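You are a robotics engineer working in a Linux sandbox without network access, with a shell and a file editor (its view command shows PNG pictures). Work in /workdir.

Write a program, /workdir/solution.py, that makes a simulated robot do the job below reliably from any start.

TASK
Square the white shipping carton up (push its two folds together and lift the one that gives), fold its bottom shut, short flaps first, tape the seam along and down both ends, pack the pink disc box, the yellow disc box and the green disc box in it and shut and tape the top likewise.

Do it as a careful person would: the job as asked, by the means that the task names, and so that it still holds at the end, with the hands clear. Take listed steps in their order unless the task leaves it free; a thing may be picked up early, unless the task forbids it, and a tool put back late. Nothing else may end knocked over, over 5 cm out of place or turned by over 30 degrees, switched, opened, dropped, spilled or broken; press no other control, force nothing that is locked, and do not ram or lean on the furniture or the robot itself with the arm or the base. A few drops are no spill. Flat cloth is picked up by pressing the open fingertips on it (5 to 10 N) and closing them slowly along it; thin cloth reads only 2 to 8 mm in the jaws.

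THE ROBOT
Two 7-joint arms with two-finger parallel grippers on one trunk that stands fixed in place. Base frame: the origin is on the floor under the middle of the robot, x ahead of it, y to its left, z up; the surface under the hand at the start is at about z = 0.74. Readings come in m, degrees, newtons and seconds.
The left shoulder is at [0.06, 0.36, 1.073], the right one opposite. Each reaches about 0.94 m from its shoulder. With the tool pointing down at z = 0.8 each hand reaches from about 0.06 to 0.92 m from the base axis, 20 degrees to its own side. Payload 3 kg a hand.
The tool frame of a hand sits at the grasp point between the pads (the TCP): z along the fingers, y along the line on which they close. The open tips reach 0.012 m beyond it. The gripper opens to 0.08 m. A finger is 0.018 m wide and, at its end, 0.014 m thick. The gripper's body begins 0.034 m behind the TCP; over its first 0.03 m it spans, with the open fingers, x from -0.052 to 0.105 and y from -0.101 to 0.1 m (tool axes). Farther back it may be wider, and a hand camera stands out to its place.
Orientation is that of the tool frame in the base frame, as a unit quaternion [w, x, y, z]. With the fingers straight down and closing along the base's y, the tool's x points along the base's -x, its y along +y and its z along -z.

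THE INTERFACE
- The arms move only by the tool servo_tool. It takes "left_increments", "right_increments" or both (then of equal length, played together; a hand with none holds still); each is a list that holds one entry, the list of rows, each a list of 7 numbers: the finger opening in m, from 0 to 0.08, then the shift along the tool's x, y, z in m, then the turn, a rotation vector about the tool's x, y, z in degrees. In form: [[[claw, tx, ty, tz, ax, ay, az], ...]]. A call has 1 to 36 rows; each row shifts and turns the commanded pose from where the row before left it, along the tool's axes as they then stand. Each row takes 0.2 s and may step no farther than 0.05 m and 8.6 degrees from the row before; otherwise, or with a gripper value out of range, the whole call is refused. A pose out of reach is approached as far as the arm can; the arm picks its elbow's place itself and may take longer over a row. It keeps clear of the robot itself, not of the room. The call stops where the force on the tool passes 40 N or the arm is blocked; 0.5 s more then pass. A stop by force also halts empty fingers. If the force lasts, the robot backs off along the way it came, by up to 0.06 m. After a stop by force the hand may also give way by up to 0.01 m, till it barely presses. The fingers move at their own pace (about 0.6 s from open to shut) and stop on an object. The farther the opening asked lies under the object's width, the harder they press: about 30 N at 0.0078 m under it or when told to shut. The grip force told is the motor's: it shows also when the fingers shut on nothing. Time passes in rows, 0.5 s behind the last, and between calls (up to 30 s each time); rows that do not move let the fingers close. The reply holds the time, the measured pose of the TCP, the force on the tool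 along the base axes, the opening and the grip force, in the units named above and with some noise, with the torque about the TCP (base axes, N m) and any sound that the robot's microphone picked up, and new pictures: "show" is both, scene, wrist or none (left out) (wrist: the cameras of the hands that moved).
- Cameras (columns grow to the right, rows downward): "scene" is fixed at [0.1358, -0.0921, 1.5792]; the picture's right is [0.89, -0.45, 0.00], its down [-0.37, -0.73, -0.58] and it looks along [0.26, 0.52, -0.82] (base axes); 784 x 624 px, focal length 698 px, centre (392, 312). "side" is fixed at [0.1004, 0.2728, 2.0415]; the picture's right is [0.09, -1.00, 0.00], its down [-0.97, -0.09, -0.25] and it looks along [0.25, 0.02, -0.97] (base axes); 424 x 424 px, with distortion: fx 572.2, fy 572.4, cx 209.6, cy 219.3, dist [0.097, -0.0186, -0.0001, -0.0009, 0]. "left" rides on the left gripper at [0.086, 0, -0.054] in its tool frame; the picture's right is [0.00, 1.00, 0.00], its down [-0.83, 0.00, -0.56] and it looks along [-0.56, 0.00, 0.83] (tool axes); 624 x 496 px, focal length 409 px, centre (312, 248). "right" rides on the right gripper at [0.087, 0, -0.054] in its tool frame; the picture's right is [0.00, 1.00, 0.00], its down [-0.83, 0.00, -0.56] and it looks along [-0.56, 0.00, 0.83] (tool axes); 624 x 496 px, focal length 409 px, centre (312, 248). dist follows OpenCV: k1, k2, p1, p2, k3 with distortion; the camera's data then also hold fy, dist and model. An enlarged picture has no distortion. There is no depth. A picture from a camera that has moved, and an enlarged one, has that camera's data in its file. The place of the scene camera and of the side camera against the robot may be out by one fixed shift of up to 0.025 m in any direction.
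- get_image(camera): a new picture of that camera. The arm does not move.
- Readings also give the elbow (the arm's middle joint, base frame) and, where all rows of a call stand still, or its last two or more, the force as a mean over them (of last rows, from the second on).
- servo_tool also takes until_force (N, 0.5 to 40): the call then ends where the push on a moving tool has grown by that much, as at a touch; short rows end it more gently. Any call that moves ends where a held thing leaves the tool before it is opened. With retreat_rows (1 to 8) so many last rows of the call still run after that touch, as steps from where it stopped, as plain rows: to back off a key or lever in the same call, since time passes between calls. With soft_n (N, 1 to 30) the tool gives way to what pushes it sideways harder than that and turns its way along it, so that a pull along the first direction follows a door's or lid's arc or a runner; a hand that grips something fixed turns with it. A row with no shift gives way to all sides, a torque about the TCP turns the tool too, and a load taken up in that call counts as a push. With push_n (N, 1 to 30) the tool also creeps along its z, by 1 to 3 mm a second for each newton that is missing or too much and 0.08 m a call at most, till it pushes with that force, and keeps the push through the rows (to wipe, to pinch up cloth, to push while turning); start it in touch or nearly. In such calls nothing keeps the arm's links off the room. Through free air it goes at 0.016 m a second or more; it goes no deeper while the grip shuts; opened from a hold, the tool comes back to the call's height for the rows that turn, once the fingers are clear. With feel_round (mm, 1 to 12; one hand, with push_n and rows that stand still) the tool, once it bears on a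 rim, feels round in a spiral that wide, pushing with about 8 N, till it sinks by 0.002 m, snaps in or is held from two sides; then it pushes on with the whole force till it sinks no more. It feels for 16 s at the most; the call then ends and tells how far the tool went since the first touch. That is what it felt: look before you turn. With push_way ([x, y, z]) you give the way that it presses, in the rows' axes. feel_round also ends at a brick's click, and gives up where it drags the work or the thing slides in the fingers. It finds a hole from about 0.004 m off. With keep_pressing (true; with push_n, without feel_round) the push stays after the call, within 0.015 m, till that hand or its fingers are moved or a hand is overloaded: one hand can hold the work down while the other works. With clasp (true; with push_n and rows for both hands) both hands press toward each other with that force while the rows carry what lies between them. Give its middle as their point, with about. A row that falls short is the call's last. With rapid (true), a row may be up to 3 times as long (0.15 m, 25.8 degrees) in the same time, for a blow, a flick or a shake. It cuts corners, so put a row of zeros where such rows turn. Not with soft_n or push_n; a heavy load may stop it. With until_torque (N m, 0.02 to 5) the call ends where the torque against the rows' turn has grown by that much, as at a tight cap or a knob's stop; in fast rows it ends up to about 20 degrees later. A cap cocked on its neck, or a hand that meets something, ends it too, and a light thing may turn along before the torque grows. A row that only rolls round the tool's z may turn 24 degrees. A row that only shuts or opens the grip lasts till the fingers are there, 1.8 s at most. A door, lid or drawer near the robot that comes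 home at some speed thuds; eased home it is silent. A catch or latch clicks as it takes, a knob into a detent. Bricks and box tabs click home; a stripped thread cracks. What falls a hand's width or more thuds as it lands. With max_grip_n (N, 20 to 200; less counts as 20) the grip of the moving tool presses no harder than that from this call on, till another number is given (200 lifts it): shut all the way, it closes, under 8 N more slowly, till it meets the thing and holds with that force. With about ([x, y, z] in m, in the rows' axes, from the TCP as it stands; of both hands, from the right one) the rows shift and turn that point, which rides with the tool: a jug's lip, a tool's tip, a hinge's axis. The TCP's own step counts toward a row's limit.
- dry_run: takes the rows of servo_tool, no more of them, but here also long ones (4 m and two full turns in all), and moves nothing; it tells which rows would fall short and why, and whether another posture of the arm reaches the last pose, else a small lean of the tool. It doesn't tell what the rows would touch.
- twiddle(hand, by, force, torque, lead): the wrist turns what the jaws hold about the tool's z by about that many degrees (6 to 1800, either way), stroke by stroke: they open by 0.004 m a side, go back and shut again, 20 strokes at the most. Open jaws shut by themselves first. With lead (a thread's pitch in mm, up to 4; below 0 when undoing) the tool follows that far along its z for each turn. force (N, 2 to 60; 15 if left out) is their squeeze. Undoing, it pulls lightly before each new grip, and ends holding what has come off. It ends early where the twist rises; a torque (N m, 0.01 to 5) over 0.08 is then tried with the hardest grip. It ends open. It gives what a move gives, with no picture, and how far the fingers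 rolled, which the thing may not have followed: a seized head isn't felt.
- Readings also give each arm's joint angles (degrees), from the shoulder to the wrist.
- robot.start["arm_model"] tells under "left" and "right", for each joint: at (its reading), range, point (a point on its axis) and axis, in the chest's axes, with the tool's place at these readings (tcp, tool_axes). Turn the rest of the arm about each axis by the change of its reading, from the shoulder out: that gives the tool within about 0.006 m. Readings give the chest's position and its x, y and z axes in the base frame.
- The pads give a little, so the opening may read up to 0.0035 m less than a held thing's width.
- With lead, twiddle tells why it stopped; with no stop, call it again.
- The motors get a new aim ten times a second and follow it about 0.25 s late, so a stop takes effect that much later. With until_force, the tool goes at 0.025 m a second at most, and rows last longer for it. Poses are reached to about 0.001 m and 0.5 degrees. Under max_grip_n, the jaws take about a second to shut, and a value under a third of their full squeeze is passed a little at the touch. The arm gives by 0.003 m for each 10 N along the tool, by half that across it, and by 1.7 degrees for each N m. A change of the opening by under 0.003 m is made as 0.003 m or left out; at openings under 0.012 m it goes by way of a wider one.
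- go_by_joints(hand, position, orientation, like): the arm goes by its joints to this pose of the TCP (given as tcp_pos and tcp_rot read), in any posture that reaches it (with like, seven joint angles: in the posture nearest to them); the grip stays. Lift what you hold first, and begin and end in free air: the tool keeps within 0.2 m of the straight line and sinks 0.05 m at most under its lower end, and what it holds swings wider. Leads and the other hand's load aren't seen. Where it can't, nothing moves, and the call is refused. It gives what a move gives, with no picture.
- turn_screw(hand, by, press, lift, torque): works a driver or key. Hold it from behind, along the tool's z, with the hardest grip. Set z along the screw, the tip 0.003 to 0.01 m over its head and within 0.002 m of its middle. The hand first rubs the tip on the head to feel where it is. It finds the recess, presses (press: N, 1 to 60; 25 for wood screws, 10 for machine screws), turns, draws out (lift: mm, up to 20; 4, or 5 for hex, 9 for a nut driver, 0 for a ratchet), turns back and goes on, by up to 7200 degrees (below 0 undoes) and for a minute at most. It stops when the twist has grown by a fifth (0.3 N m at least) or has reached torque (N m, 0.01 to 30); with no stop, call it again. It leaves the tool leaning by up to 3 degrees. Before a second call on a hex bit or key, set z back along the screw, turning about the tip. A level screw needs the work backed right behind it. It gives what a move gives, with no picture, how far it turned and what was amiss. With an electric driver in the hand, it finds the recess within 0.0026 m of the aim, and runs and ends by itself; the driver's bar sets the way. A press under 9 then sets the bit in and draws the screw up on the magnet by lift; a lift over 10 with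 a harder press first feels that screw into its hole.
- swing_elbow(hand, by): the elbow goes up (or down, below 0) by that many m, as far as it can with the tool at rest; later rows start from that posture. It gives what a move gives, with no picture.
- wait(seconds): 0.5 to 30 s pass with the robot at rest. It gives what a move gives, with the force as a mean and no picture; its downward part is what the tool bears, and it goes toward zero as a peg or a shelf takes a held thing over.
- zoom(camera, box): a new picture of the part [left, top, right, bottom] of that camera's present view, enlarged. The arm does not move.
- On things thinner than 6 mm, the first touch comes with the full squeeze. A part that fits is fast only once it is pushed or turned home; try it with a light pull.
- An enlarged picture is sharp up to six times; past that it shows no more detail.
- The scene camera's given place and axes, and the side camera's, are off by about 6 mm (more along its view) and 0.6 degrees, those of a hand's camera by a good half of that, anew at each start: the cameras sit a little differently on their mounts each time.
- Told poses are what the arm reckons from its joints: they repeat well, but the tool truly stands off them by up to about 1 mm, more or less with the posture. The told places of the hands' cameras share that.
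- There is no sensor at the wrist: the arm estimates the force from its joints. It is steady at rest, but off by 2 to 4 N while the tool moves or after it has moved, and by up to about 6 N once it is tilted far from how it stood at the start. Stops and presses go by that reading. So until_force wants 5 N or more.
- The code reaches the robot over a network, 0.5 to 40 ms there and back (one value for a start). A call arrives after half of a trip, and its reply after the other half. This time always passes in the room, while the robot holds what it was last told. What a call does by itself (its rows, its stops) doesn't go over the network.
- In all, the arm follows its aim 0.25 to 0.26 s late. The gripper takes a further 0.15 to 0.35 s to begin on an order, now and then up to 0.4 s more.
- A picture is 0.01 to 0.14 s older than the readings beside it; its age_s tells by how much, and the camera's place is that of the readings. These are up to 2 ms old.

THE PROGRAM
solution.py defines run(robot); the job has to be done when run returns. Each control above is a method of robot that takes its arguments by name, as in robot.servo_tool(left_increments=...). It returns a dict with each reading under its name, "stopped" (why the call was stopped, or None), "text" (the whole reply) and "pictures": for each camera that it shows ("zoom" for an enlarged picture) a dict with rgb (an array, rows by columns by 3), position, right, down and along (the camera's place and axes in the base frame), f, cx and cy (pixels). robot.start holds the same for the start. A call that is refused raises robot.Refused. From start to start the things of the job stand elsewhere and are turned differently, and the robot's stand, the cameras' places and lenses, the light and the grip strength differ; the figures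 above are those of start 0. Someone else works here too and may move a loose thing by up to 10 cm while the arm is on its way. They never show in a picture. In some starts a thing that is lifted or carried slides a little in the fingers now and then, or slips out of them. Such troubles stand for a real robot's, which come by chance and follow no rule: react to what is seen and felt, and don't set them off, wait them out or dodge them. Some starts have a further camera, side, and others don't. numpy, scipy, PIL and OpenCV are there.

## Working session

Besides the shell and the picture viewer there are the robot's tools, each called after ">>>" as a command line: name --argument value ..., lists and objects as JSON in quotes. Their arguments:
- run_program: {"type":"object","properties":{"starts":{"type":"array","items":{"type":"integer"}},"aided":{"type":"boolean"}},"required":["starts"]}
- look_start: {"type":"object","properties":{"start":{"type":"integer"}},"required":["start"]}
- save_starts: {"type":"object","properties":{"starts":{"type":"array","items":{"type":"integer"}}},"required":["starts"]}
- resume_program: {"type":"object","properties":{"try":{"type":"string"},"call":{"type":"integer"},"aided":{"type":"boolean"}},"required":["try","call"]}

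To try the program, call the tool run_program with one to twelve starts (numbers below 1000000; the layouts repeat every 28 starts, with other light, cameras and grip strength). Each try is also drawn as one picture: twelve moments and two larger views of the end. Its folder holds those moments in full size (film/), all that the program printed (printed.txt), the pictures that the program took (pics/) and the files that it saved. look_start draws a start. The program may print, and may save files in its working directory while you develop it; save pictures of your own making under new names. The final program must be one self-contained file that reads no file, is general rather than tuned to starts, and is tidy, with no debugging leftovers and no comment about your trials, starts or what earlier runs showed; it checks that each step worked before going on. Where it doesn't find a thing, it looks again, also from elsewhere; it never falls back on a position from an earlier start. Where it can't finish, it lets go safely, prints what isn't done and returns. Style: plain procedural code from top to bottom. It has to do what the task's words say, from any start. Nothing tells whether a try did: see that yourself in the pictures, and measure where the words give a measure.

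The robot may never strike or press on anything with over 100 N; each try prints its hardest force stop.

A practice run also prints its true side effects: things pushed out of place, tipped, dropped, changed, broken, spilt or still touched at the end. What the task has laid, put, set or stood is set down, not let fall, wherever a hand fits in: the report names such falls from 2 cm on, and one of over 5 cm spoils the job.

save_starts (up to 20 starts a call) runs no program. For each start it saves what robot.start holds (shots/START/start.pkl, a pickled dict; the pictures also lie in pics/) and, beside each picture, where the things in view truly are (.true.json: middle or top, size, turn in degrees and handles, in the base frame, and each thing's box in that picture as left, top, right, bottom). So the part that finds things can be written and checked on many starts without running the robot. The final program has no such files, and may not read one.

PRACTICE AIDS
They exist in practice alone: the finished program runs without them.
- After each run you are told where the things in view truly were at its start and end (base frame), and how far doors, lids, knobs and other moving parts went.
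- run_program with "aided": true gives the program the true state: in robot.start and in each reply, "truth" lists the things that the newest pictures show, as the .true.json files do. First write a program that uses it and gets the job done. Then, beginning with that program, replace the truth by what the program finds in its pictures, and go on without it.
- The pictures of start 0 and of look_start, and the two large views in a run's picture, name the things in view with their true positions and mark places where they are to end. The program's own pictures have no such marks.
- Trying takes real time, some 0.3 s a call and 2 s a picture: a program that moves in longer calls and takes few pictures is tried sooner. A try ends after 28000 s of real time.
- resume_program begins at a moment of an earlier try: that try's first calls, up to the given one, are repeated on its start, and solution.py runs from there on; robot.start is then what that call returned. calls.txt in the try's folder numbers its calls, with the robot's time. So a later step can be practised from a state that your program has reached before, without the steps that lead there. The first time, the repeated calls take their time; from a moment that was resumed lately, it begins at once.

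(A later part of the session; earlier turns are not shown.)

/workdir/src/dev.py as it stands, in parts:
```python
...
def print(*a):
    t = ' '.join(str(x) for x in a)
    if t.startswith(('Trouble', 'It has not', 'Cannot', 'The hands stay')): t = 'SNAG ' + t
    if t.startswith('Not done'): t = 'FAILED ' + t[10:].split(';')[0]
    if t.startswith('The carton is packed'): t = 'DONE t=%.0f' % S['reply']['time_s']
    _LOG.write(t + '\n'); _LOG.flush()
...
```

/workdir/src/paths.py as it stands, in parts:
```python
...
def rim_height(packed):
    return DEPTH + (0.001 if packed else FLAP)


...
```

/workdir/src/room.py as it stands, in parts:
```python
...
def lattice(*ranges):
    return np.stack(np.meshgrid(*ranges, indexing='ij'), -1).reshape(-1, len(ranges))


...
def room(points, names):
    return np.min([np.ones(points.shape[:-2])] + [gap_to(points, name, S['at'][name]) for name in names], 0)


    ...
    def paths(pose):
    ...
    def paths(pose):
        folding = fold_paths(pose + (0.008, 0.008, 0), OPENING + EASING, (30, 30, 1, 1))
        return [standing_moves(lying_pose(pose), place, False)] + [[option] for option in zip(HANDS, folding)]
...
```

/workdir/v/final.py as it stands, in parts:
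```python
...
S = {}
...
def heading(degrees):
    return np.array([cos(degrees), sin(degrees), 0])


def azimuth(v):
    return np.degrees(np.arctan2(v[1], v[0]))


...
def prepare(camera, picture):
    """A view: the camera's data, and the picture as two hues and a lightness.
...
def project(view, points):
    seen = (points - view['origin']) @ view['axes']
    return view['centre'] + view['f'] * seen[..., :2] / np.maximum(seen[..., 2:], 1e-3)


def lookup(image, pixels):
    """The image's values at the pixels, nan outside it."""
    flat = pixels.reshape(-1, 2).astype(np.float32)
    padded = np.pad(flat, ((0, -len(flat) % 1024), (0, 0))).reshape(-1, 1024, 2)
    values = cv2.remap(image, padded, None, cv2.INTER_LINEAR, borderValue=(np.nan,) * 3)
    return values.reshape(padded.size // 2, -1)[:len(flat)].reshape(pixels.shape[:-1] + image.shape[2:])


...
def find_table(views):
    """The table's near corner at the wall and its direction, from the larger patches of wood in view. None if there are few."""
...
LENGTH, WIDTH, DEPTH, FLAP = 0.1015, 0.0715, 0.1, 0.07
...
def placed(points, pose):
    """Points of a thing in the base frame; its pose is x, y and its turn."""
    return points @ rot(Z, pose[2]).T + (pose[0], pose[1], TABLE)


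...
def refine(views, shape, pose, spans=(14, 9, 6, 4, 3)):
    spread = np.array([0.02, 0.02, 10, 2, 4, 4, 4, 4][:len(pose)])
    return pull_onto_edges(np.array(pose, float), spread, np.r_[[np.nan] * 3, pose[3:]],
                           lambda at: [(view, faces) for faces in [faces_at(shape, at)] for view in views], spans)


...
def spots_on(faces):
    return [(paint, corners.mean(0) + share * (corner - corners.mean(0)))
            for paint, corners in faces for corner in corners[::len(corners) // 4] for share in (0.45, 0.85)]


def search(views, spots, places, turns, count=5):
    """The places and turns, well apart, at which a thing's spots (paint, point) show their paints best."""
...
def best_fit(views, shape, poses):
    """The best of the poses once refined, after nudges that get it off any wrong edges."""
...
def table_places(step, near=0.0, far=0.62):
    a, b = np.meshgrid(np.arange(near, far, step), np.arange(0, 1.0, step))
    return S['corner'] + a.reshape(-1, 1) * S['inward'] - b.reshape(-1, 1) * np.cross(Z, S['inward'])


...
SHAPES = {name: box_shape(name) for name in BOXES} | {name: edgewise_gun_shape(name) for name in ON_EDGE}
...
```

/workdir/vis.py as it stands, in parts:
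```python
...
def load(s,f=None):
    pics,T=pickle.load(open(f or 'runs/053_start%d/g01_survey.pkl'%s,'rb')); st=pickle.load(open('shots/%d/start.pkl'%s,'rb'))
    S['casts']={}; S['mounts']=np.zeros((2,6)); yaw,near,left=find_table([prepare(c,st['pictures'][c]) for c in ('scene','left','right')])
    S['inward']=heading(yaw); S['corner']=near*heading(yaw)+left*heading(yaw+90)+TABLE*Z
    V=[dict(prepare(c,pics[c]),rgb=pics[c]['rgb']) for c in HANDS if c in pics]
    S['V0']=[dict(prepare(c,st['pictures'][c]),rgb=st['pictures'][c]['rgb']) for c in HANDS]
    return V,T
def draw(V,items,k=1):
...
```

```bash
cd /workdir && cat src/see.py src/find.py
```

```text
# ---------------------------------------------------------------- pictures

WOOD = np.array([0.14, 0.23])
# Each paint: the middle of its log(red / green) and log(green / blue), and how far they stray.
PAINTS = {'wood': (0.14, 0.23, 0.06, 0.09), 'white': (-0.01, -0.02, 0.07, 0.08), 'pink': (0.27, 0.01, 0.09, 0.09),
          'yellow': (0.11, 0.5, 0.08, 0.12), 'green': (-0.26, 0.2, 0.11, 0.08), 'orange': (0.38, 0.64, 0.13, 0.22),
          'red': (0.85, 0.05, 0.35, 0.16)}


def prepare(camera, picture):
    """A view: the camera's data, and the picture as two hues and a lightness.
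    A camera's colour cast is the one under which its first picture shows the most white together with the most wood."""
    logs = np.log(cv2.GaussianBlur(picture['rgb'].astype(np.float32), (0, 0), 0.7) + 8)
    tone = np.dstack([logs[..., 0] - logs[..., 1], logs[..., 1] - logs[..., 2], logs.mean(2) - np.percentile(logs.mean(2), 70)])
    if camera not in S['casts']:
        hues, bins = tone[tone[..., 2] > -0.4][:, :2], np.linspace(-0.255, 0.255, 52)
        white, wood = (cv2.GaussianBlur(np.histogram2d(*(hues - paint).T, bins)[0], (0, 0), 2) for paint in (0, WOOD))
        S['casts'][camera] = np.array(np.unravel_index((wood * np.sqrt(white)).argmax(), wood.shape)) * 0.01 - 0.25
    tone[..., :2] -= S['casts'][camera]
    if camera in HANDS:
        tone[378:] = np.nan
    told = np.array(picture['position']), np.column_stack([picture[k] for k in ('right', 'down', 'along')])
    return mounted(dict(camera=camera, told=told, f=picture['f'], centre=np.array([picture['cx'], picture['cy']]) - 0.5,
                        tone=tone), S['mounts'])


def mounted(view, mounts):
    """The view as it truly stands, given how far each hand's camera is shifted and turned on its mount."""
    mount = mounts[HANDS.index(view['camera'])] if view['camera'] in HANDS else np.zeros(6)
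    origin, axes = view['told']
    return dict(view, origin=origin + axes @ mount[:3], axes=axes @ Rotation.from_rotvec(mount[3:], degrees=True).as_matrix())


def project(view, points):
    seen = (points - view['origin']) @ view['axes']
    return view['centre'] + view['f'] * seen[..., :2] / np.maximum(seen[..., 2:], 1e-3)


def lookup(image, pixels):
    """The image's values at the pixels, nan outside it."""
    flat = pixels.reshape(-1, 2).astype(np.float32)
    padded = np.pad(flat, ((0, -len(flat) % 1024), (0, 0))).reshape(-1, 1024, 2)
    values = cv2.remap(image, padded, None, cv2.INTER_LINEAR, borderValue=(np.nan,) * 3)
    return values.reshape(padded.size // 2, -1)[:len(flat)].reshape(pixels.shape[:-1] + image.shape[2:])


def likeness(tone, paint):
    a, b, da, db = PAINTS[paint]
    return 1 / (1 + (((tone[..., 0] - a) / da) ** 2 + ((tone[..., 1] - b) / db) ** 2) ** 2)


def find_table(views):
    """The table's near corner at the wall and its direction, from the larger patches of wood in view. None if there are few."""
    x, y = np.meshgrid(np.arange(0.1, 1.15, 0.005), np.arange(-0.8, 0.8, 0.005), indexing='ij')
    cells = np.dstack([x, y, np.full_like(x, TABLE)])
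    tones = [lookup(view['tone'], project(view, cells)) for view in views]
    wood = np.any([(likeness(tone, 'wood') > 0.4) & (tone[..., 2] > -0.8) for tone in tones], 0)
    wood = cv2.morphologyEx(np.uint8(wood), cv2.MORPH_OPEN, np.ones((9, 9)))
    patches = cv2.connectedComponents(cv2.dilate(wood, np.ones((15, 15))))[1] * wood
    cells = cells[np.bincount(patches.ravel())[patches] * wood > 900]
    if len(cells) < 2000:
        return None
    found = []
    for yaw in np.arange(-60, 60.1, 0.5):
        ahead, left = cells @ heading(yaw), cells @ heading(yaw + 90)
        near, far_left = np.percentile(ahead, 0.3), np.percentile(left, 99.7)
        snug = np.exp((near - ahead) / 0.03).sum() + np.exp((left - far_left) / 0.03).sum()
        corner = near * heading(yaw) + far_left * heading(yaw + 90)
        found.append((snug * (near > 0 and far_left > S['left'][0] @ heading(yaw + 90)), *corner[:2], yaw))
    return np.array(max(found)[1:])


# ---------------------------------------------------------------- shapes: painted flat faces, in a thing's own axes

LENGTH, WIDTH, DEPTH, FLAP = 0.1015, 0.0715, 0.1, 0.07
BOX, LYING_BOX = np.array([0.038, 0.016, 0.038]), np.array([0.038, 0.038, 0.016])
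HUB, MIRROR = np.array([0.0375, 0.0095, 0.0525]), np.array([1, -1, 1])
PLATE = np.array([(0.143, -0.047, 0), (0.138, -0.056, 0), (-0.043, -0.031, 0), (-0.039, 0.023, 0), (0.064, 0.023, 0)])
ON_EDGE = {'tape gun on its roller': 0.0456 * heading(83), 'tape gun on its roll': 0.049 * heading(-68)}
COLOURS = ('pink', 'yellow', 'green')
BOXES = {form + colour: half for colour in COLOURS for form, half in (('', BOX), ('fallen ', LYING_BOX))}


def panel(paint, middle, a, b):
    return paint, middle + np.array([a + b, b - a, -a - b, a - b])


def block(paint, middle, half):
    x, y, z = np.diag(half)
    return [panel(paint, middle + c, a, b) for c, a, b in ((z, x, y), (x, y, z), (-x, y, z), (y, x, z), (-y, x, z))]


def disc(paint, middle, radius):
    return paint, middle + radius * np.array([heading(a) for a in range(0, 360, 20)])


def box_shape(name):
    return lambda: block(name.split()[-1], BOXES[name][2] * Z, BOXES[name])


def gun_shape():
    """The handle, the tape roll and its hub. The gun's x points from the handle to the roller."""
    return block('red', np.array([-0.087, -0.018, 0.0285]), (0.065, 0.0095, 0.016)) + [
        disc('orange', HUB, 0.0545), disc('red', HUB + 0.001 * Z, 0.037)]


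def fallen_gun_shape():
    """The gun on its other face, with its grey side plate on top."""
    return block('red', np.array([-0.097, 0.018, 0.021]), (0.055, 0.0095, 0.016)) + [
        ('white', PLATE * MIRROR + 0.058 * Z), disc('orange', HUB * MIRROR, 0.0545), disc('red', HUB * MIRROR + 0.001 * Z, 0.037)]


def on_edge(points, name, tilt=90):
    """Points of the gun as it is tilted up from its plate, to stand on the end of its handle and on its roller or its roll."""
    foot = -ON_EDGE[name]
    return foot + (points - foot) @ rot(np.cross(Z, foot), tilt).T


def edgewise_gun_shape(name):
    faces = gun_shape() + [disc('orange', HUB - 0.047 * Z, 0.0545), ('wood', PLATE)]
    return lambda: [(paint, on_edge(corners, name)) for paint, corners in faces]


def leaflet_shape():
    up = 0.1485 * (cos(63) * X + sin(63) * Z)
    return [panel('white', up, up, 0.21 * Y)]


def table_shape():
    """The table's top, from its near corner at the wall."""
    return [panel('wood', np.array([0.75, -0.75, 0]), 0.75 * X, 0.75 * Y)]


def flat_shape():
    """The flat carton's upper layer: the short wall on the left, the long one on the right, and their flaps."""
    return [panel('white', np.array([x, y, z]), deep * X, (half - 0.003 * (x != 0)) * Y)
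            for y, z, half in ((0.1003, 0.0086, 0.07), (-0.07, 0.0115, 0.1003))
            for x, deep in ((-0.085, 0.035), (0, 0.05), (0.085, 0.035))]


def carton_shape(lying, shut):
    """The opened carton, standing or lying with its mouth toward -x, its other end shut or not.
    Its pose goes on with its skew and with how far the mouth's flaps are folded in: the short ones, then the long ones."""
    def shape(skew, *angles):
        if lying:
            mouth, long, wide = -X, rot(X, -skew) @ Z, Y
            rim = LENGTH * long[2] * Z + DEPTH / 2 * mouth
        else:
            mouth, long, wide = Z, X, heading(90 - skew)
            rim = (DEPTH + (0.001 if shut else FLAP)) * Z
        faces = [panel('white', rim - DEPTH * mouth, LENGTH * long, WIDTH * wide)] * shut
        walls = [(k * LENGTH * long, WIDTH * wide, 0.0035) for k in (1, -1)]
        walls += [(k * WIDTH * wide, LENGTH * long, 0) for k in (1, -1)]
        for (out, side, drop), angle in zip(walls, angles):
            inward, narrow = -unit(out - unit(side) * (out @ unit(side))), side - 0.0042 * unit(side)
            flap = FLAP / 2 * (cos(angle) * mouth + sin(angle) * inward)
            faces += [panel('white', rim + out - (DEPTH + drop) / 2 * mouth, (DEPTH - drop) / 2 * mouth, side),
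                      panel('white', rim + out - drop * mouth + flap, flap, narrow)]
            faces += [panel('white', rim + out - (DEPTH + FLAP / 2) * mouth, FLAP / 2 * mouth, narrow)] * (not shut)
        return faces
    return shape


def placed(points, pose):
    """Points of a thing in the base frame; its pose is x, y and its turn."""
    return points @ rot(Z, pose[2]).T + (pose[0], pose[1], TABLE)


def faces_at(shape, pose):
    return [(paint, placed(corners, pose)) for paint, corners in shape(*pose[3:])]


def hidden(view, points, faces):
    rays, covered = points - view['origin'], np.zeros(len(points), bool)
    for _, corners in faces:
        sides = np.roll(corners, -1, 0) - corners
        normal = np.cross(sides[0], sides[1])
        share = (corners[0] - view['origin']) @ normal / (rays @ normal + 1e-15)
        inward = np.cross(normal, sides)
        covered |= (share < 0.999) & ((view['origin'] + share[:, None] * rays) @ inward.T > (corners * inward).sum(1)).all(1)
    return covered


# ---------------------------------------------------------------- fitting shapes to views

def edge_marks(faces):
    """Marks along all edges: the two corners that each lies between, how far along, and its face."""
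    marks, first = [], 0
    for k, (_, corners) in enumerate(faces):
        for i, side in enumerate(np.roll(corners, -1, 0) - corners):
            count = int(np.ceil(np.linalg.norm(side) / 0.009))
            marks += [(first + i, first + (i + 1) % len(corners), (j + 0.5) / count, k) for j in range(count)]
        first += len(corners)
    return [np.array(column) for column in zip(*marks)]


def mark_points(faces, marks):
    corners = np.vstack([corners for _, corners in faces])
    sides = corners[marks[1]] - corners[marks[0]]
    return corners[marks[0]] + marks[2][:, None] * sides, sides


def match_edges(view, faces, marks, span):
    """For the marks in view: their numbers, their outward normals, the best edge within so many pixels, and how clear it is."""
    points, sides = mark_points(faces, marks)
    inner = np.array([corners.mean(0) for _, corners in faces])[marks[3]] - points
    inner = points + 0.003 * inner / np.linalg.norm(inner, axis=1, keepdims=True)
    pixels = project(view, points)
    tangents = project(view, points + 0.01 * sides) - pixels
    tangents /= np.linalg.norm(tangents, axis=1, keepdims=True) + 1e-9
    normals = tangents[:, ::-1] * (1, -1)
    normals *= np.where(((pixels - project(view, inner)) * normals).sum(1, keepdims=True) < 0, -1, 1)
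    steps = np.arange(-span - 4, span + 3)
    lines = pixels[:, None] + steps[:, None] * normals[:, None]
    tone = np.mean([lookup(view['tone'], lines + k * tangents[:, None]) for k in (-1.5, 0, 1.5)], 0)
    seen = np.flatnonzero(~np.isnan(tone).any((1, 2)) & ~hidden(view, inner, faces))
    tone = tone[seen]
    slope = np.linalg.norm((tone[:, 4:] - tone[:, 2:-2]) * (1.3, 1.3, 1), axis=2)
    before, here, after = slope[:, :-2], slope[:, 1:-1], slope[:, 2:]
    paints = np.array([paint for paint, _ in faces])[marks[3][seen]]
    painted = np.zeros(here.shape)
    for paint in set(paints):
        painted[paints == paint] = likeness(tone[paints == paint, 1:2 * span + 2], paint)
    clear = here ** 2 / (here ** 2 + 0.08 ** 2) * (0.2 + 0.8 * painted) * (here >= before) * (here >= after)
    best = (np.arange(len(seen)), (clear * np.exp(-(steps[4:-2] / (span + 1)) ** 2)).argmax(1))
    shift = best[1] - span + np.clip((after - before)[best] / (2 * (2 * here - before - after)[best] + 1e-6), -0.5, 0.5)
    return seen, normals[seen], pixels[seen] + shift[:, None] * normals[seen], clear[best]


def agreement(views, shape, pose, span=2):
    """A score for how well the shape's edges in view lie on edges, and the share of them that do."""
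    faces = faces_at(shape, pose)
    clear = np.concatenate([match_edges(view, faces, edge_marks(faces), span)[3] for view in views])
    return (clear - 0.35).sum(), clear.sum() / max(len(clear), 30)


def pull_onto_edges(state, spread, prior, sights, spans):
    """Changes the state till shapes' edges lie on those in the views. sights(state) lists views, each with a shape's faces.
    The state is taken to be within the spread of the prior, or of where it stands if there is none."""
    marks = [edge_marks(faces) for _, faces in sights(state)]
    for span in spans:
        matches = [match_edges(view, faces, mark, span) for (view, faces), mark in zip(sights(state), marks)]
        weights = np.concatenate([match[3] for match in matches]) / 8

        def misses(at):
            return np.concatenate([((project(view, mark_points(faces, mark)[0][seen]) - pixels) * normals).sum(1)
                                   for (view, faces), mark, (seen, normals, pixels, _) in zip(sights(at), marks, matches)])

        miss, change, strayed = misses(state), np.zeros(len(state)), np.nan_to_num((state - prior) / spread)
        J = np.column_stack([(misses(state + step / 50) - miss) * 50 for step in np.diag(spread)])
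        for width in (span, span * 0.7, span * 0.5, span * 0.4):
            weighted = J.T * weights / (1 + ((miss + J @ change) / width) ** 2) ** 2
            change = -np.linalg.solve(weighted @ J + np.eye(len(state)), weighted @ miss + strayed)
        state = state + change * spread
    return state


def refine(views, shape, pose, spans=(14, 9, 6, 4, 3)):
    spread = np.array([0.02, 0.02, 10, 2, 4, 4, 4, 4][:len(pose)])
    return pull_onto_edges(np.array(pose, float), spread, np.r_[[np.nan] * 3, pose[3:]],
                           lambda at: [(view, faces) for faces in [faces_at(shape, at)] for view in views], spans)


def calibrate(views, things):
    """Finds the mounts of the hands' cameras under which all views agree on the things, each a shape and its pose."""
    def sights(state):
        shapes = [faces_at(shape, pose) for (shape, _), pose in zip(things, state[12:].reshape(-1, 3))]
        return [(view, faces) for view in [mounted(view, state[:12].reshape(2, 6)) for view in views] for faces in shapes]

    state = np.concatenate([*S['mounts'], *(pose for _, pose in things)])
    spread = np.array(([0.002] * 3 + [0.22] * 3) * 2 + [0.02, 0.02, 10] * len(things))
    state = pull_onto_edges(state, spread, np.r_[np.zeros(12), state[12:] * np.nan], sights, (10, 8, 6, 4, 3, 3))
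    S['mounts'] = state[:12].reshape(2, 6)
    return state[12:].reshape(-1, 3)


def spots_on(faces):
    return [(paint, corners.mean(0) + share * (corner - corners.mean(0)))
            for paint, corners in faces for corner in corners[::len(corners) // 4] for share in (0.45, 0.85)]


def search(views, spots, places, turns, count=5):
    """The places and turns, well apart, at which a thing's spots (paint, point) show their paints best."""
    scores = np.zeros((len(turns), len(places)))
    for view, paint in [(view, paint) for view in views for paint in {paint for paint, _ in spots}]:
        shows = cv2.GaussianBlur(likeness(view['tone'], paint) * (view['tone'][..., 2] > -1.5), (0, 0), 1.5) - 0.3
        points = np.array([point for name, point in spots if name == paint])
        for k, turn in enumerate(turns):
            scores[k] += np.nansum(lookup(shows, project(view, places[:, None] + points @ rot(Z, turn).T)), 1)
    poses = []
    for _ in range(count):
        k, i = np.unravel_index(scores.argmax(), scores.shape)
        poses.append([*places[i, :2], turns[k]])
        scores[np.ix_(np.abs(wrap(turns - turns[k])) < 25, np.linalg.norm(places - places[i], axis=1) < 0.035)] = -np.inf
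    return poses


def best_fit(views, shape, poses):
    """The best of the poses once refined, after nudges that get it off any wrong edges."""
    def best(tries):
        return max((refine(views, shape, at) for at in tries), key=lambda at: agreement(views, shape, at))

    pose = best(poses)
    nudges = [np.r_[0.014 * heading(pose[2] + a)[:2], 0] for a in (0, 90, 180, 270)] + [(0, 0, a) for a in (-9, 0, 9)]
    return best([np.r_[pose[:3] + nudge, pose[3:]] for nudge in nudges])


def fit_flaps(views, shape, pose, flaps):
    """Tries each of these flaps at all its angles."""
    for k in flaps:
        tries = [np.r_[pose[:k], angle, pose[k + 1:]] for angle in np.r_[pose[k], -80:91:6]]
        pose = max(tries, key=lambda at: agreement(views, shape, at, 3)[0] - 3 * (at[k] != pose[k]))
    return refine(views, shape, pose, (6, 4, 3))


def table_places(step, near=0.0, far=0.62):
    a, b = np.meshgrid(np.arange(near, far, step), np.arange(0, 1.0, step))
    return S['corner'] + a.reshape(-1, 1) * S['inward'] - b.reshape(-1, 1) * np.cross(Z, S['inward'])


def wood_at(xs, ys):
    return [('wood', np.array([x, y, 0])) for x in xs for y in ys]


def edgewise_gun_spots(name):
    handle = [('red', np.array([x, -0.018, z])) for x in np.linspace(-0.14, -0.05, 4) for z in (0.02, 0.037)]
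    tread = [('orange', HUB - z * Z + 0.05 * heading(azimuth(ON_EDGE[name]) + a))
             for z in (0.008, 0.04) for a in range(-75, 76, 30)]
    return [(paint, on_edge(point, name)) for paint, point in handle + tread]


SHAPES = {name: box_shape(name) for name in BOXES} | {name: edgewise_gun_shape(name) for name in ON_EDGE}
SHAPES.update({'tape gun': gun_shape, 'fallen tape gun': fallen_gun_shape, 'leaflet': leaflet_shape, 'flat carton': flat_shape,
               'lying sleeve': carton_shape(True, False), 'standing sleeve': carton_shape(False, False),
               'lying carton': carton_shape(True, True), 'standing carton': carton_shape(False, True)})
THINGS = COLOURS + ('tape gun', 'leaflet', 'flat carton')
SPOTS = {name: spots_on(SHAPES[name]()) for name in BOXES}
SPOTS['leaflet'] = [('white', np.array([z / 2, y, z])) for z in (0.015, 0.06) for y in np.linspace(-0.19, 0.19, 7)] \
    + wood_at([-0.02], np.linspace(-0.2, 0.2, 7)) + wood_at([0.01], [-0.235, 0.235])
SPOTS['flat carton'] = spots_on(flat_shape()) + 2 * wood_at([-0.14, 0.14], [-0.15, -0.05, 0.05, 0.15]) \
    + 2 * wood_at([-0.1, 0, 0.1], [-0.19, 0.19])
SPOTS['tape gun'] = spots_on(gun_shape()[::6]) + [('orange', HUB + 0.046 * heading(a)) for a in range(0, 360, 45)]
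SPOTS['fallen tape gun'] = spots_on(fallen_gun_shape()[:6:5]) \
    + [('orange', HUB * MIRROR + 0.046 * heading(a)) for a in range(-140, -30, 20)]
SPOTS.update({name: edgewise_gun_spots(name) for name in ON_EDGE})


def spot(name, guess, views):
    """The pose at which the views show a thing best, its score and the share of its edges that they show there.
    The opened carton, being as white as the leaflet, is only looked for near the guess."""
    shape, places, turns = SHAPES[name], table_places(0.013), np.arange(0, 180 if name in BOXES else 360, 10)
    if name == 'leaflet':
        places, turns = table_places(0.013, 0.3, 0.65), azimuth(S['inward']) + np.arange(-30, 31, 5)
    if name in SPOTS:
        poses = search(views, SPOTS[name], places, turns, 6)
    else:
        places = places[(np.linalg.norm(places[:, :2] - guess[:2], axis=1) < 0.14) & (room(places[:, None], ['leaflet']) > 0.07)]
        poses = search(views, spots_on(shape(*guess[3:])), places, guess[2] + np.arange(-40, 41, 10), 6)
        poses = [np.r_[pose, guess[3:]] for pose in poses]
    pose = best_fit(views, shape, poses + [guess] * (guess is not None))
    return (pose,) + agreement(views, shape, pose)


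# ---------------------------------------------------------------- finding things

def look(*cameras):
    return [prepare(camera, S['robot'].get_image(camera=camera)['pictures'][camera]) for camera in cameras or HANDS]


def look_at(target, way, slope=62, distance=0.42):
    """The views of a target, about along a way, from the hand on its side: none if that hand cannot get there."""
    hand = 'right' if (target - placed(0 * Z, S['work'])) @ heading(S['work'][2] + 90) < -0.05 else S['lead']
    paths = [[looking(target, rot(Z, turn) @ way, slope - lower, distance)]
             for lower in (0, 12) for turn in (0, -25, 25, -50, 50)]
    try:
        make_way(hand, paths[0])
        reach(hand, *paths)
    except Snag:
        return []
    return look(hand)


def lookouts(guess, close=False):
    """Views from where the hands are, then from over the place where a thing should be, and from over each part of the table."""
    if not close:
        yield look()
    targets = [placed(np.array([0.25, -aside, 0]), S['at']['wall']) for aside in (0.45, 0.15, 0.75)]
    for target in targets if guess is None else [placed(0.05 * Z, guess)] + targets:
        views = look_at(target, S['inward'])
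        if views:
            yield views


def find(*guesses, sights=None):
    """Each guess is a name and a pose or None. Notes the pose of the one that is seen best, and gives its name and the views."""
    for views in sights or lookouts(guesses[0][1]):
        name, pose, score, share = max(((name,) + spot(name, guess, views) for name, guess in guesses), key=lambda fit: fit[2])
        judge(name, pose, share)  # dev
        if share > 0.42 and score > 12:
            S['at'][name] = pose
            return name, views
    raise Snag('the %s is not found' % guesses[0][0])


def find_again(name, close=False):
    find((name, S['at'][name]), sights=lookouts(S['at'][name], close))
    return S['at'][name]


def forget(*names):
    for name in names:
        S['at'].pop(name, None)


def find_upright_or_fallen(thing):
    """Looks closely at a box or the gun, which may have fallen on another face. Gives the name that it then goes by."""
    names = sorted((name for name in SHAPES if thing in name), key=len)
    guess = next(S['at'][name] for name in names if name in S['at'])
    found = find(*((name, guess) for name in names), sights=lookouts(guess, True))[0]
    forget(*(name for name in names if name != found))
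    return found


def note_table(pose):
    S['at']['wall'] = pose
    S.update(inward=heading(pose[2]), corner=placed(0 * Z, pose))
    S['wall'] = heading(pose[2] + 90), S['corner'] @ heading(pose[2] + 90) + 0.012


def survey():
    """Finds the table and all that stands on it, and how the hands' cameras sit on their mounts."""
    first = look(*HANDS, 'scene')
    table = find_table(first)
    if table is None:
        move(*(raised(S[hand], 0.05) for hand in HANDS))
        raise Snag('the table is not seen')
    note_table(refine(first[:2], table_shape, table, (30, 22, 14, 9, 6)))
    S['work'] = np.r_[placed(np.array([0.2, -0.43, 0]), table)[:2], table[2]]
    S['lead'] = HANDS[int(S['work'][1] < -0.1)]
    park(*HANDS)
    views = look()
    seen = [(table_shape, refine(views + first[:2], table_shape, S['at']['wall'], (22, 14, 9, 6)))]
    seen += [(SHAPES[name], pose) for name in THINGS for pose, _, share in [spot(name, None, views)] if share > 0.3]
    note_table(calibrate(views + first[:2], seen)[0])
    print('   table', I(S['at']['wall'] * (1e3, 1e3, 1)))  # dev
    for name in THINGS:
        find((name, None), sights=itertools.chain([[mounted(view, S['mounts']) for view in views]], lookouts(None, True)))
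    S.update(form='flat carton', slots=SLOTS, lane=S['wall'][1] - placed(0 * Z, S['at']['tape gun']) @ S['wall'][0])


def carton():
    return S['at'][S['form']]


def see_carton(form, guess, *flaps):
    """Parks the hands, and tells whether the carton has taken this form, near the guess. Notes it, and these flaps' angles."""
    park(*HANDS)
    before, (S['form'], views) = S['form'], find((form, guess), (S['form'], carton()))
    if S['form'] != before:
        del S['at'][before]
    if flaps:
        S['at'][S['form']] = fit_flaps(views, SHAPES[S['form']], carton(), flaps)
        print('     flaps', I(carton()[3:]))  # dev
    print('     truth', brief(S['T']))  # dev
    S['views'] = views
    return S['form'] == form


def same_place(pose, other, shift=0.008, turn=4):
    return np.linalg.norm(pose[:2] - other[:2]) < shift and abs(wrap(pose[2] - other[2], 180)) < turn


def seen_again(name, *hands):
    """A thing's pose as these hands see it now, if it is near where it was."""
    shape, views = SHAPES[name], look(*hands)
    tries = [refine(views, shape, S['at'][name], (first, 14, 9, 6, 4, 3)) for first in (14, 30)]
    pose = max(tries, key=lambda at: agreement(views, shape, at, 3))
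    share = agreement(views, shape, pose, 3)[1]
    judge(name, pose, share, 'again')  # dev
    return pose if share > 0.4 and same_place(pose, S['at'][name], 0.012, 12) else None


def approach(name, go, *hands):
    """go(pose) takes the hands over a thing. It is called anew if the thing has been moved meanwhile. Gives what go gives."""
    for _ in range(4):
        planned = S['at'][name]
        outcome, pose = go(planned), seen_again(name, *hands)
        if pose is not None and same_place(pose, planned):
            return outcome
        park(*hands)
        if same_place(find_again(name, name in BOXES), planned):
            return go(S['at'][name])
    raise Snag('the %s does not stay in its place' % name)
```

```bash
cd /workdir && cat vis.py; ls runs/120_start119/pics | tail -50; cat runs/120_start119/printed.txt; cat runs/120_start120/printed.txt
```

```text
import pickle,cv2,numpy as np,time,glob,json
from mont import mont
exec(open('src/core.py').read()); exec(open('src/see.py').read())
S['casts']={}
def I(v): return ','.join('%d' % round(x) for x in v)
from lay import things
def load(s,f=None):
    pics,T=pickle.load(open(f or 'runs/053_start%d/g01_survey.pkl'%s,'rb')); st=pickle.load(open('shots/%d/start.pkl'%s,'rb'))
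    S['casts']={}; S['mounts']=np.zeros((2,6)); yaw,near,left=find_table([prepare(c,st['pictures'][c]) for c in ('scene','left','right')])
    S['inward']=heading(yaw); S['corner']=near*heading(yaw)+left*heading(yaw+90)+TABLE*Z
    V=[dict(prepare(c,pics[c]),rgb=pics[c]['rgb']) for c in HANDS if c in pics]
    S['V0']=[dict(prepare(c,st['pictures'][c]),rgb=st['pictures'][c]['rgb']) for c in HANDS]
    return V,T
def draw(V,items,k=1):
    out=[]
    for v in V:
        im=cv2.resize(v['rgb'][:,:,::-1].copy(),None,fx=k,fy=k,interpolation=cv2.INTER_CUBIC)
        for shape,pose in items:
            F=faces_at(shape,pose); m=edge_marks(F); seen,n,px,c=match_edges(v,F,m,2); P=project(v,mark_points(F,m)[0][seen])
            for p,q in zip(P,c): cv2.circle(im,tuple(int(round(x)) for x in ((p+.5)*k-.5)*8),9,(255,0,0) if q>.4 else (0,0,255),-1,cv2.LINE_AA,3)
        out.append(im[::-1,::-1].copy())
    return out
210_right.json
210_right.png
270_left.json
270_left.png
271_right.json
271_right.png
275_left.json
275_left.png
276_left.json
276_left.png
277_right.json
277_right.png
283_left.json
283_left.png
287_right.json
287_right.png
346_left.json
346_left.png
347_right.json
347_right.png
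350_left.json
350_left.png
351_left.json
351_left.png
352_right.json
352_right.png
357_left.json
357_left.png
362_right.json
362_right.png
422_left.json
422_left.png
423_right.json
423_right.png
426_left.json
426_left.png
427_left.json
427_left.png
428_right.json
428_right.png
433_left.json
433_left.png
437_right.json
437_right.png
495_left.json
495_left.png
496_right.json
496_right.png
499_left.json
499_left.png
Trouble while trying to tape the bottom: a move was stopped: stopped in row 13 (right hand): the held thing left the tool; the commanded pose is now the measured one.
It has not worked to tape the bottom.
It has not worked to tape the bottom.
It has not worked to tape the bottom.
It has not worked to tape the bottom.
It has not worked to tape the bottom.
Not done: tape the bottom; put the tape gun back; lay the carton down; stand it upright; spread the long top flaps; pack the pink box; pack the yellow box; pack the green box; fold the short top flaps; fold the long top flaps; tape the top; put the tape gun back.
It has not worked to tape the bottom.
It has not worked to tape the top.
It has not worked to tape the top.
It has not worked to tape the top.
It has not worked to tape the top.
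It has not worked to tape the top.
Not done: tape the top; put the tape gun back.
```

```bash
cd /workdir && ls runs/120_start119/pics | grep png | tr '\n' ' '; echo; cat runs/120_start119/pics/275_left.json; ls runs/120_start119; head -30 runs/120_start119/calls.txt; grep -n "def rim_height" -A8 src/paths.py; grep -n "DOWN\b" src/paths.py | head; grep -n "WALL_HEIGHTS" src/paths.py; grep -n "def looking" -A10 src/*.py
```

```text
000_left.png 000_right.png 000_scene.png 000_side.png 001_left.png 002_right.png 003_scene.png 008_left.png 009_right.png 013_left.png 014_right.png 028_left.png 029_right.png 033_left.png 034_right.png 048_left.png 049_right.png 056_left.png 057_right.png 078_left.png 079_right.png 084_left.png 085_right.png 098_left.png 099_right.png 105_left.png 106_right.png 118_left.png 119_right.png 125_left.png 126_right.png 142_left.png 143_right.png 144_left.png 145_right.png 150_left.png 154_right.png 175_left.png 176_right.png 179_right.png 181_right.png 183_right.png 199_left.png 200_right.png 206_left.png 210_right.png 270_left.png 271_right.png 275_left.png 276_left.png 277_right.png 283_left.png 287_right.png 346_left.png 347_right.png 350_left.png 351_left.png 352_right.png 357_left.png 362_right.png 422_left.png 423_right.png 426_left.png 427_left.png 428_right.png 433_left.png 437_right.png 495_left.png 496_right.png 499_left.png 
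{"position": [0.766, 0.1209, 1.2091], "right": [0.0758, -0.9971, -0.0008], "down": [-0.8785, -0.0672, 0.4728], "along": [-0.4715, -0.0352, -0.8811], "f": 408.6, "cx": 312.0, "cy": 248.0, "age_s": 0.023}calls.txt
film
film.png
pics
printed.txt
solution.py
1 0.1 s get_image
2 0.1 s get_image
3 0.2 s get_image
4 1.5 s servo_tool
5 3.4 s servo_tool
6 5.4 s servo_tool
7 5.4 s get_image
8 5.4 s get_image
9 36.6 s servo_tool
10 38.4 s servo_tool
11 38.4 s get_image
12 38.5 s get_image
13 42.3 s servo_tool
14 43.8 s servo_tool
15 44.9 s servo_tool
16 46.0 s servo_tool
17 50.2 s servo_tool
18 51.3 s servo_tool
19 53.4 s servo_tool
20 54.1 s servo_tool
21 56.1 s servo_tool
22 57.5 s servo_tool
23 57.5 s get_image
24 57.5 s get_image
25 62.4 s servo_tool
26 64.3 s servo_tool
27 64.3 s get_image
28 64.3 s get_image
29 68.2 s servo_tool
30 69.7 s servo_tool
24:def rim_height(packed):
25-    return DEPTH + (0.001 if packed else FLAP)
26-
27-
28-def fold_poses(flat, angle, lean, squeeze, shift):
29-    """Both hands on the folds, the sleeve opened by an angle and its lower long wall leaning on the edge that stays down."""
30-    middle, _, left = site(flat)
31-    apex = middle + (shift - 0.03) * left
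32-    first = apex + (0.2 * cos(lean) - squeeze / 2) * left + (0.2 * sin(lean) + 0.0047) * Z
110:DOWN = WALL_HEIGHTS[-1]
160:    keys = [(-0.13, DOWN, 5), (-0.1, 0.01, 5)] + [(0, 0.01, -18)] * 6
161:    keys += [(0.1, 0.01, 36), (0.12, -0.01, 76), (0.115, DOWN, 76), (0.115, DOWN, 30)]
109:WALL_HEIGHTS = (-0.008, -0.025, -0.04)
110:DOWN = WALL_HEIGHTS[-1]
src/core.py:430:def looking(target, way, slope, distance):
src/core.py-431-    """The hand pose whose camera sees the target along a level way, so many degrees downward."""
src/core.py-432-    axes = frame(leaning(way, 56 - slope), -way)
src/core.py-433-    return target - distance * leaning(way, 90 - slope) - axes @ EYE, axes, 0.08
src/core.py-434-
src/core.py-435-
src/core.py-436-def reach(hand, *paths):
src/core.py-437-    """Takes the hand over the first pose of a path, in a posture that suits the whole path; if need be by a detour.
src/core.py-438-    Of several paths it takes the first that is easy for the arm, or else the easiest, and tells which."""
src/core.py-439-    rise(hand)
src/core.py-440-    found = []
```

View /workdir/runs/120_start119/pics/350_left.png

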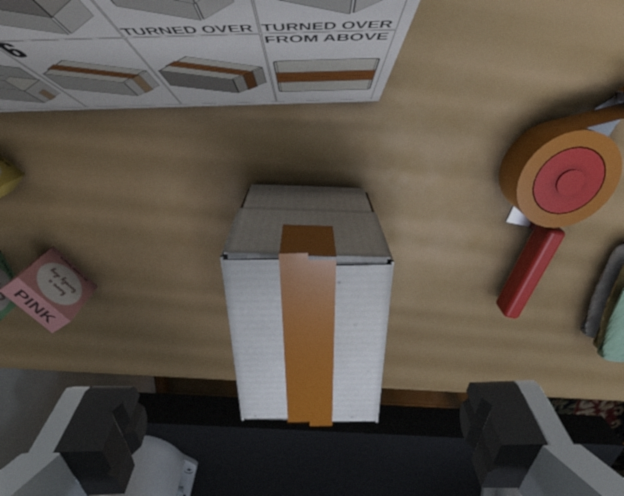

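```bash
cd /workdir && cat > t40.py <<'EOF'
import json,sys,glob,os
from vis import *
exec(open('src/paths.py').read()); exec(open('src/room.py').read())
from PIL import Image
def pic(folder,f):
    d=json.load(open(f[:-4]+'.json')); d['rgb']=np.array(Image.open(f).convert('RGB')); return d
def view(folder,n):
    f=glob.glob('%s/pics/%03d_*.png'%(folder,n))[0]; c=f.split('_')[-1][:-4]; p=pic(folder,f)
    return dict(prepare(c,p),rgb=p['rgb'])
def setup(folder):
    S['casts']={}; S['mounts']=np.zeros((2,6)); S['at']={}
    first=[view(folder,n) for n in (1,2,3)]
    S['left']=(first[0]['origin'],)
    t=find_table(first)
    S['inward']=heading(t[2]); S['corner']=placed(0*Z,t)
    return first,t
if __name__=='__main__':
  for folder,packed,groups in (('runs/120_start119',False,[(270,271,275),(346,347,350),(422,423,426),(495,496,499)]),):
    first,t=setup(folder)
    ims=[]
    for a,b,c in groups:
        V=[view(folder,a),view(folder,b)]; C=view(folder,c)
        shape=SHAPES['standing carton' if packed else 'standing sleeve']
        best=None
        places=table_places(0.013,0.05,0.4)
        poses=[np.r_[p,0,90,90,90,90] for p in search(V,spots_on(shape(0,90,90,90,90)),places,t[2]+np.arange(-20,21,10),6)]
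        pose=best_fit(V,shape,poses); pose=refine(V,shape,np.r_[pose[:3],0,90,90,90,90],(6,4,3))
        print(np.round(pose,4))
        top=rim_height(packed)+0.001
        pts=placed(lattice([LENGTH+0.001],(-0.008,0,0.008),top-np.linspace(0.008,0.028,5)),pose)
        px=project(C,pts); tone=lookup(C['tone'],px); print(np.round(tone[:,:2].sum(1),2))
        im=draw([C],[(shape,pose)],3)[0][::-1,::-1].copy()
        for p in px: cv2.circle(im,tuple(int(round((x+.5)*3)) for x in p),2,(0,255,0),-1)
        ims.append(im[450:1000,550:1300])
    cv2.imwrite('v/a.png',np.vstack([np.hstack(ims[:2]),np.hstack(ims[2:4])]))
EOF
python3 t40.py
```

```text
[  0.6701   0.1827 -12.5204  -1.0571  89.5727  90.0009  90.961   89.2629]
[-0.02 -0.01 -0.01 -0.02 -0.02 -0.01 -0.01 -0.01 -0.01 -0.01 -0.01 -0.01
 -0.01 -0.01 -0.01]
[  0.6995   0.1755 -12.3529  -0.5346  89.8741  90.0028  89.2529  90.4541]
[nan nan nan nan nan nan nan nan nan nan nan nan nan nan nan]
[  0.6667   0.1794 -14.9542  -0.9528  89.9542  90.0002  90.0515  88.782 ]
[-0.02 -0.02 -0.02 -0.02 -0.01 -0.02 -0.02 -0.02 -0.02 -0.02 -0.02 -0.01
 -0.01 -0.01 -0.01]
[  0.6686   0.1832 -12.5639  -0.1985  89.5781  89.9596  90.7868  89.7669]
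[-0.01 -0.01 -0.02 -0.02 -0.02 -0.01 -0.01 -0.01 -0.01 -0.01 -0.01 -0.01
 -0.01 -0.01 -0.01]
```

```bash
cd /workdir && cat > t41.py <<'EOF'
from t40 import *
def groups_of(folder):
    return None
ims=[]
for folder,packed,groups in (('runs/120_start119',False,[(270,271,275),(346,347,350),(422,423,426),(495,496,499)]),):
    first,t=setup(folder)
    for a,b,c in groups:
        V=[view(folder,a),view(folder,b)]; C=view(folder,c)
        shape=SHAPES['standing carton' if packed else 'standing sleeve']
        al=C['told'][1][:,2]; tg=C['told'][0]+0.36*al; yaw=azimuth(-al)
        g=np.r_[(tg-0.1025*heading(yaw))[:2],yaw,0,90,90,90,90]
        pose=refine(V,shape,g,(6,4,3))
        print(np.round(g[:3],4),np.round(pose,4),tg)
        top=rim_height(packed)+0.001
        pts=placed(lattice([LENGTH+0.001],(-0.008,0,0.008),top-np.linspace(0.008,0.028,5)),g)
        px=project(C,pts); tone=lookup(C['tone'],px); print(np.round(tone[:,:2].sum(1),2))
        im=draw([C],[(shape,g)],3)[0][::-1,::-1].copy()
        for p in px: cv2.circle(im,tuple(int(round((x+.5)*3)) for x in p),2,(0,255,0),-1)
        ims.append(im[450:1000,550:1300])
cv2.imwrite('v/a.png',np.vstack([np.hstack(ims[:2]),np.hstack(ims[2:4])]))
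EOF
python3 t41.py
```

```text
[0.494  0.1006 4.2695] [ 0.4936  0.0978  4.5954  1.8293 90.0018 90.     89.1985 88.9725] [0.59626  0.108228 0.891904]
[0.62 0.94 0.99 0.98 1.   0.56 0.95 0.97 0.98 0.97 0.22 0.65 0.96 0.99
 1.01]
[0.4976 0.103  4.4872] [ 0.4961  0.0986  5.4838  1.7668 89.9999 90.     89.4304 88.9654] [0.599828 0.111016 0.893452]
[0.86 0.97 0.99 0.96 0.97 0.81 0.94 0.97 0.99 0.97 0.35 0.89 0.98 1.02
 0.99]
[0.4994 0.0999 6.0901] [ 0.498   0.098   6.5189  1.7769 89.9985 90.     89.0141 89.2921] [0.60132  0.110728 0.89344 ]
[0.79 0.93 0.97 0.96 0.93 0.75 0.89 0.93 0.96 0.95 0.28 0.83 0.97 0.99
 0.93]
[0.4993 0.1017 5.9364] [ 0.4988  0.0979  6.929   2.243  90.0072 90.0004 89.0701 89.2472] [0.601208 0.112324 0.893628]
[0.43 0.91 0.93 0.96 0.94 0.35 0.91 0.93 0.93 0.91 0.21 0.47 0.9  0.94
 0.94]
```

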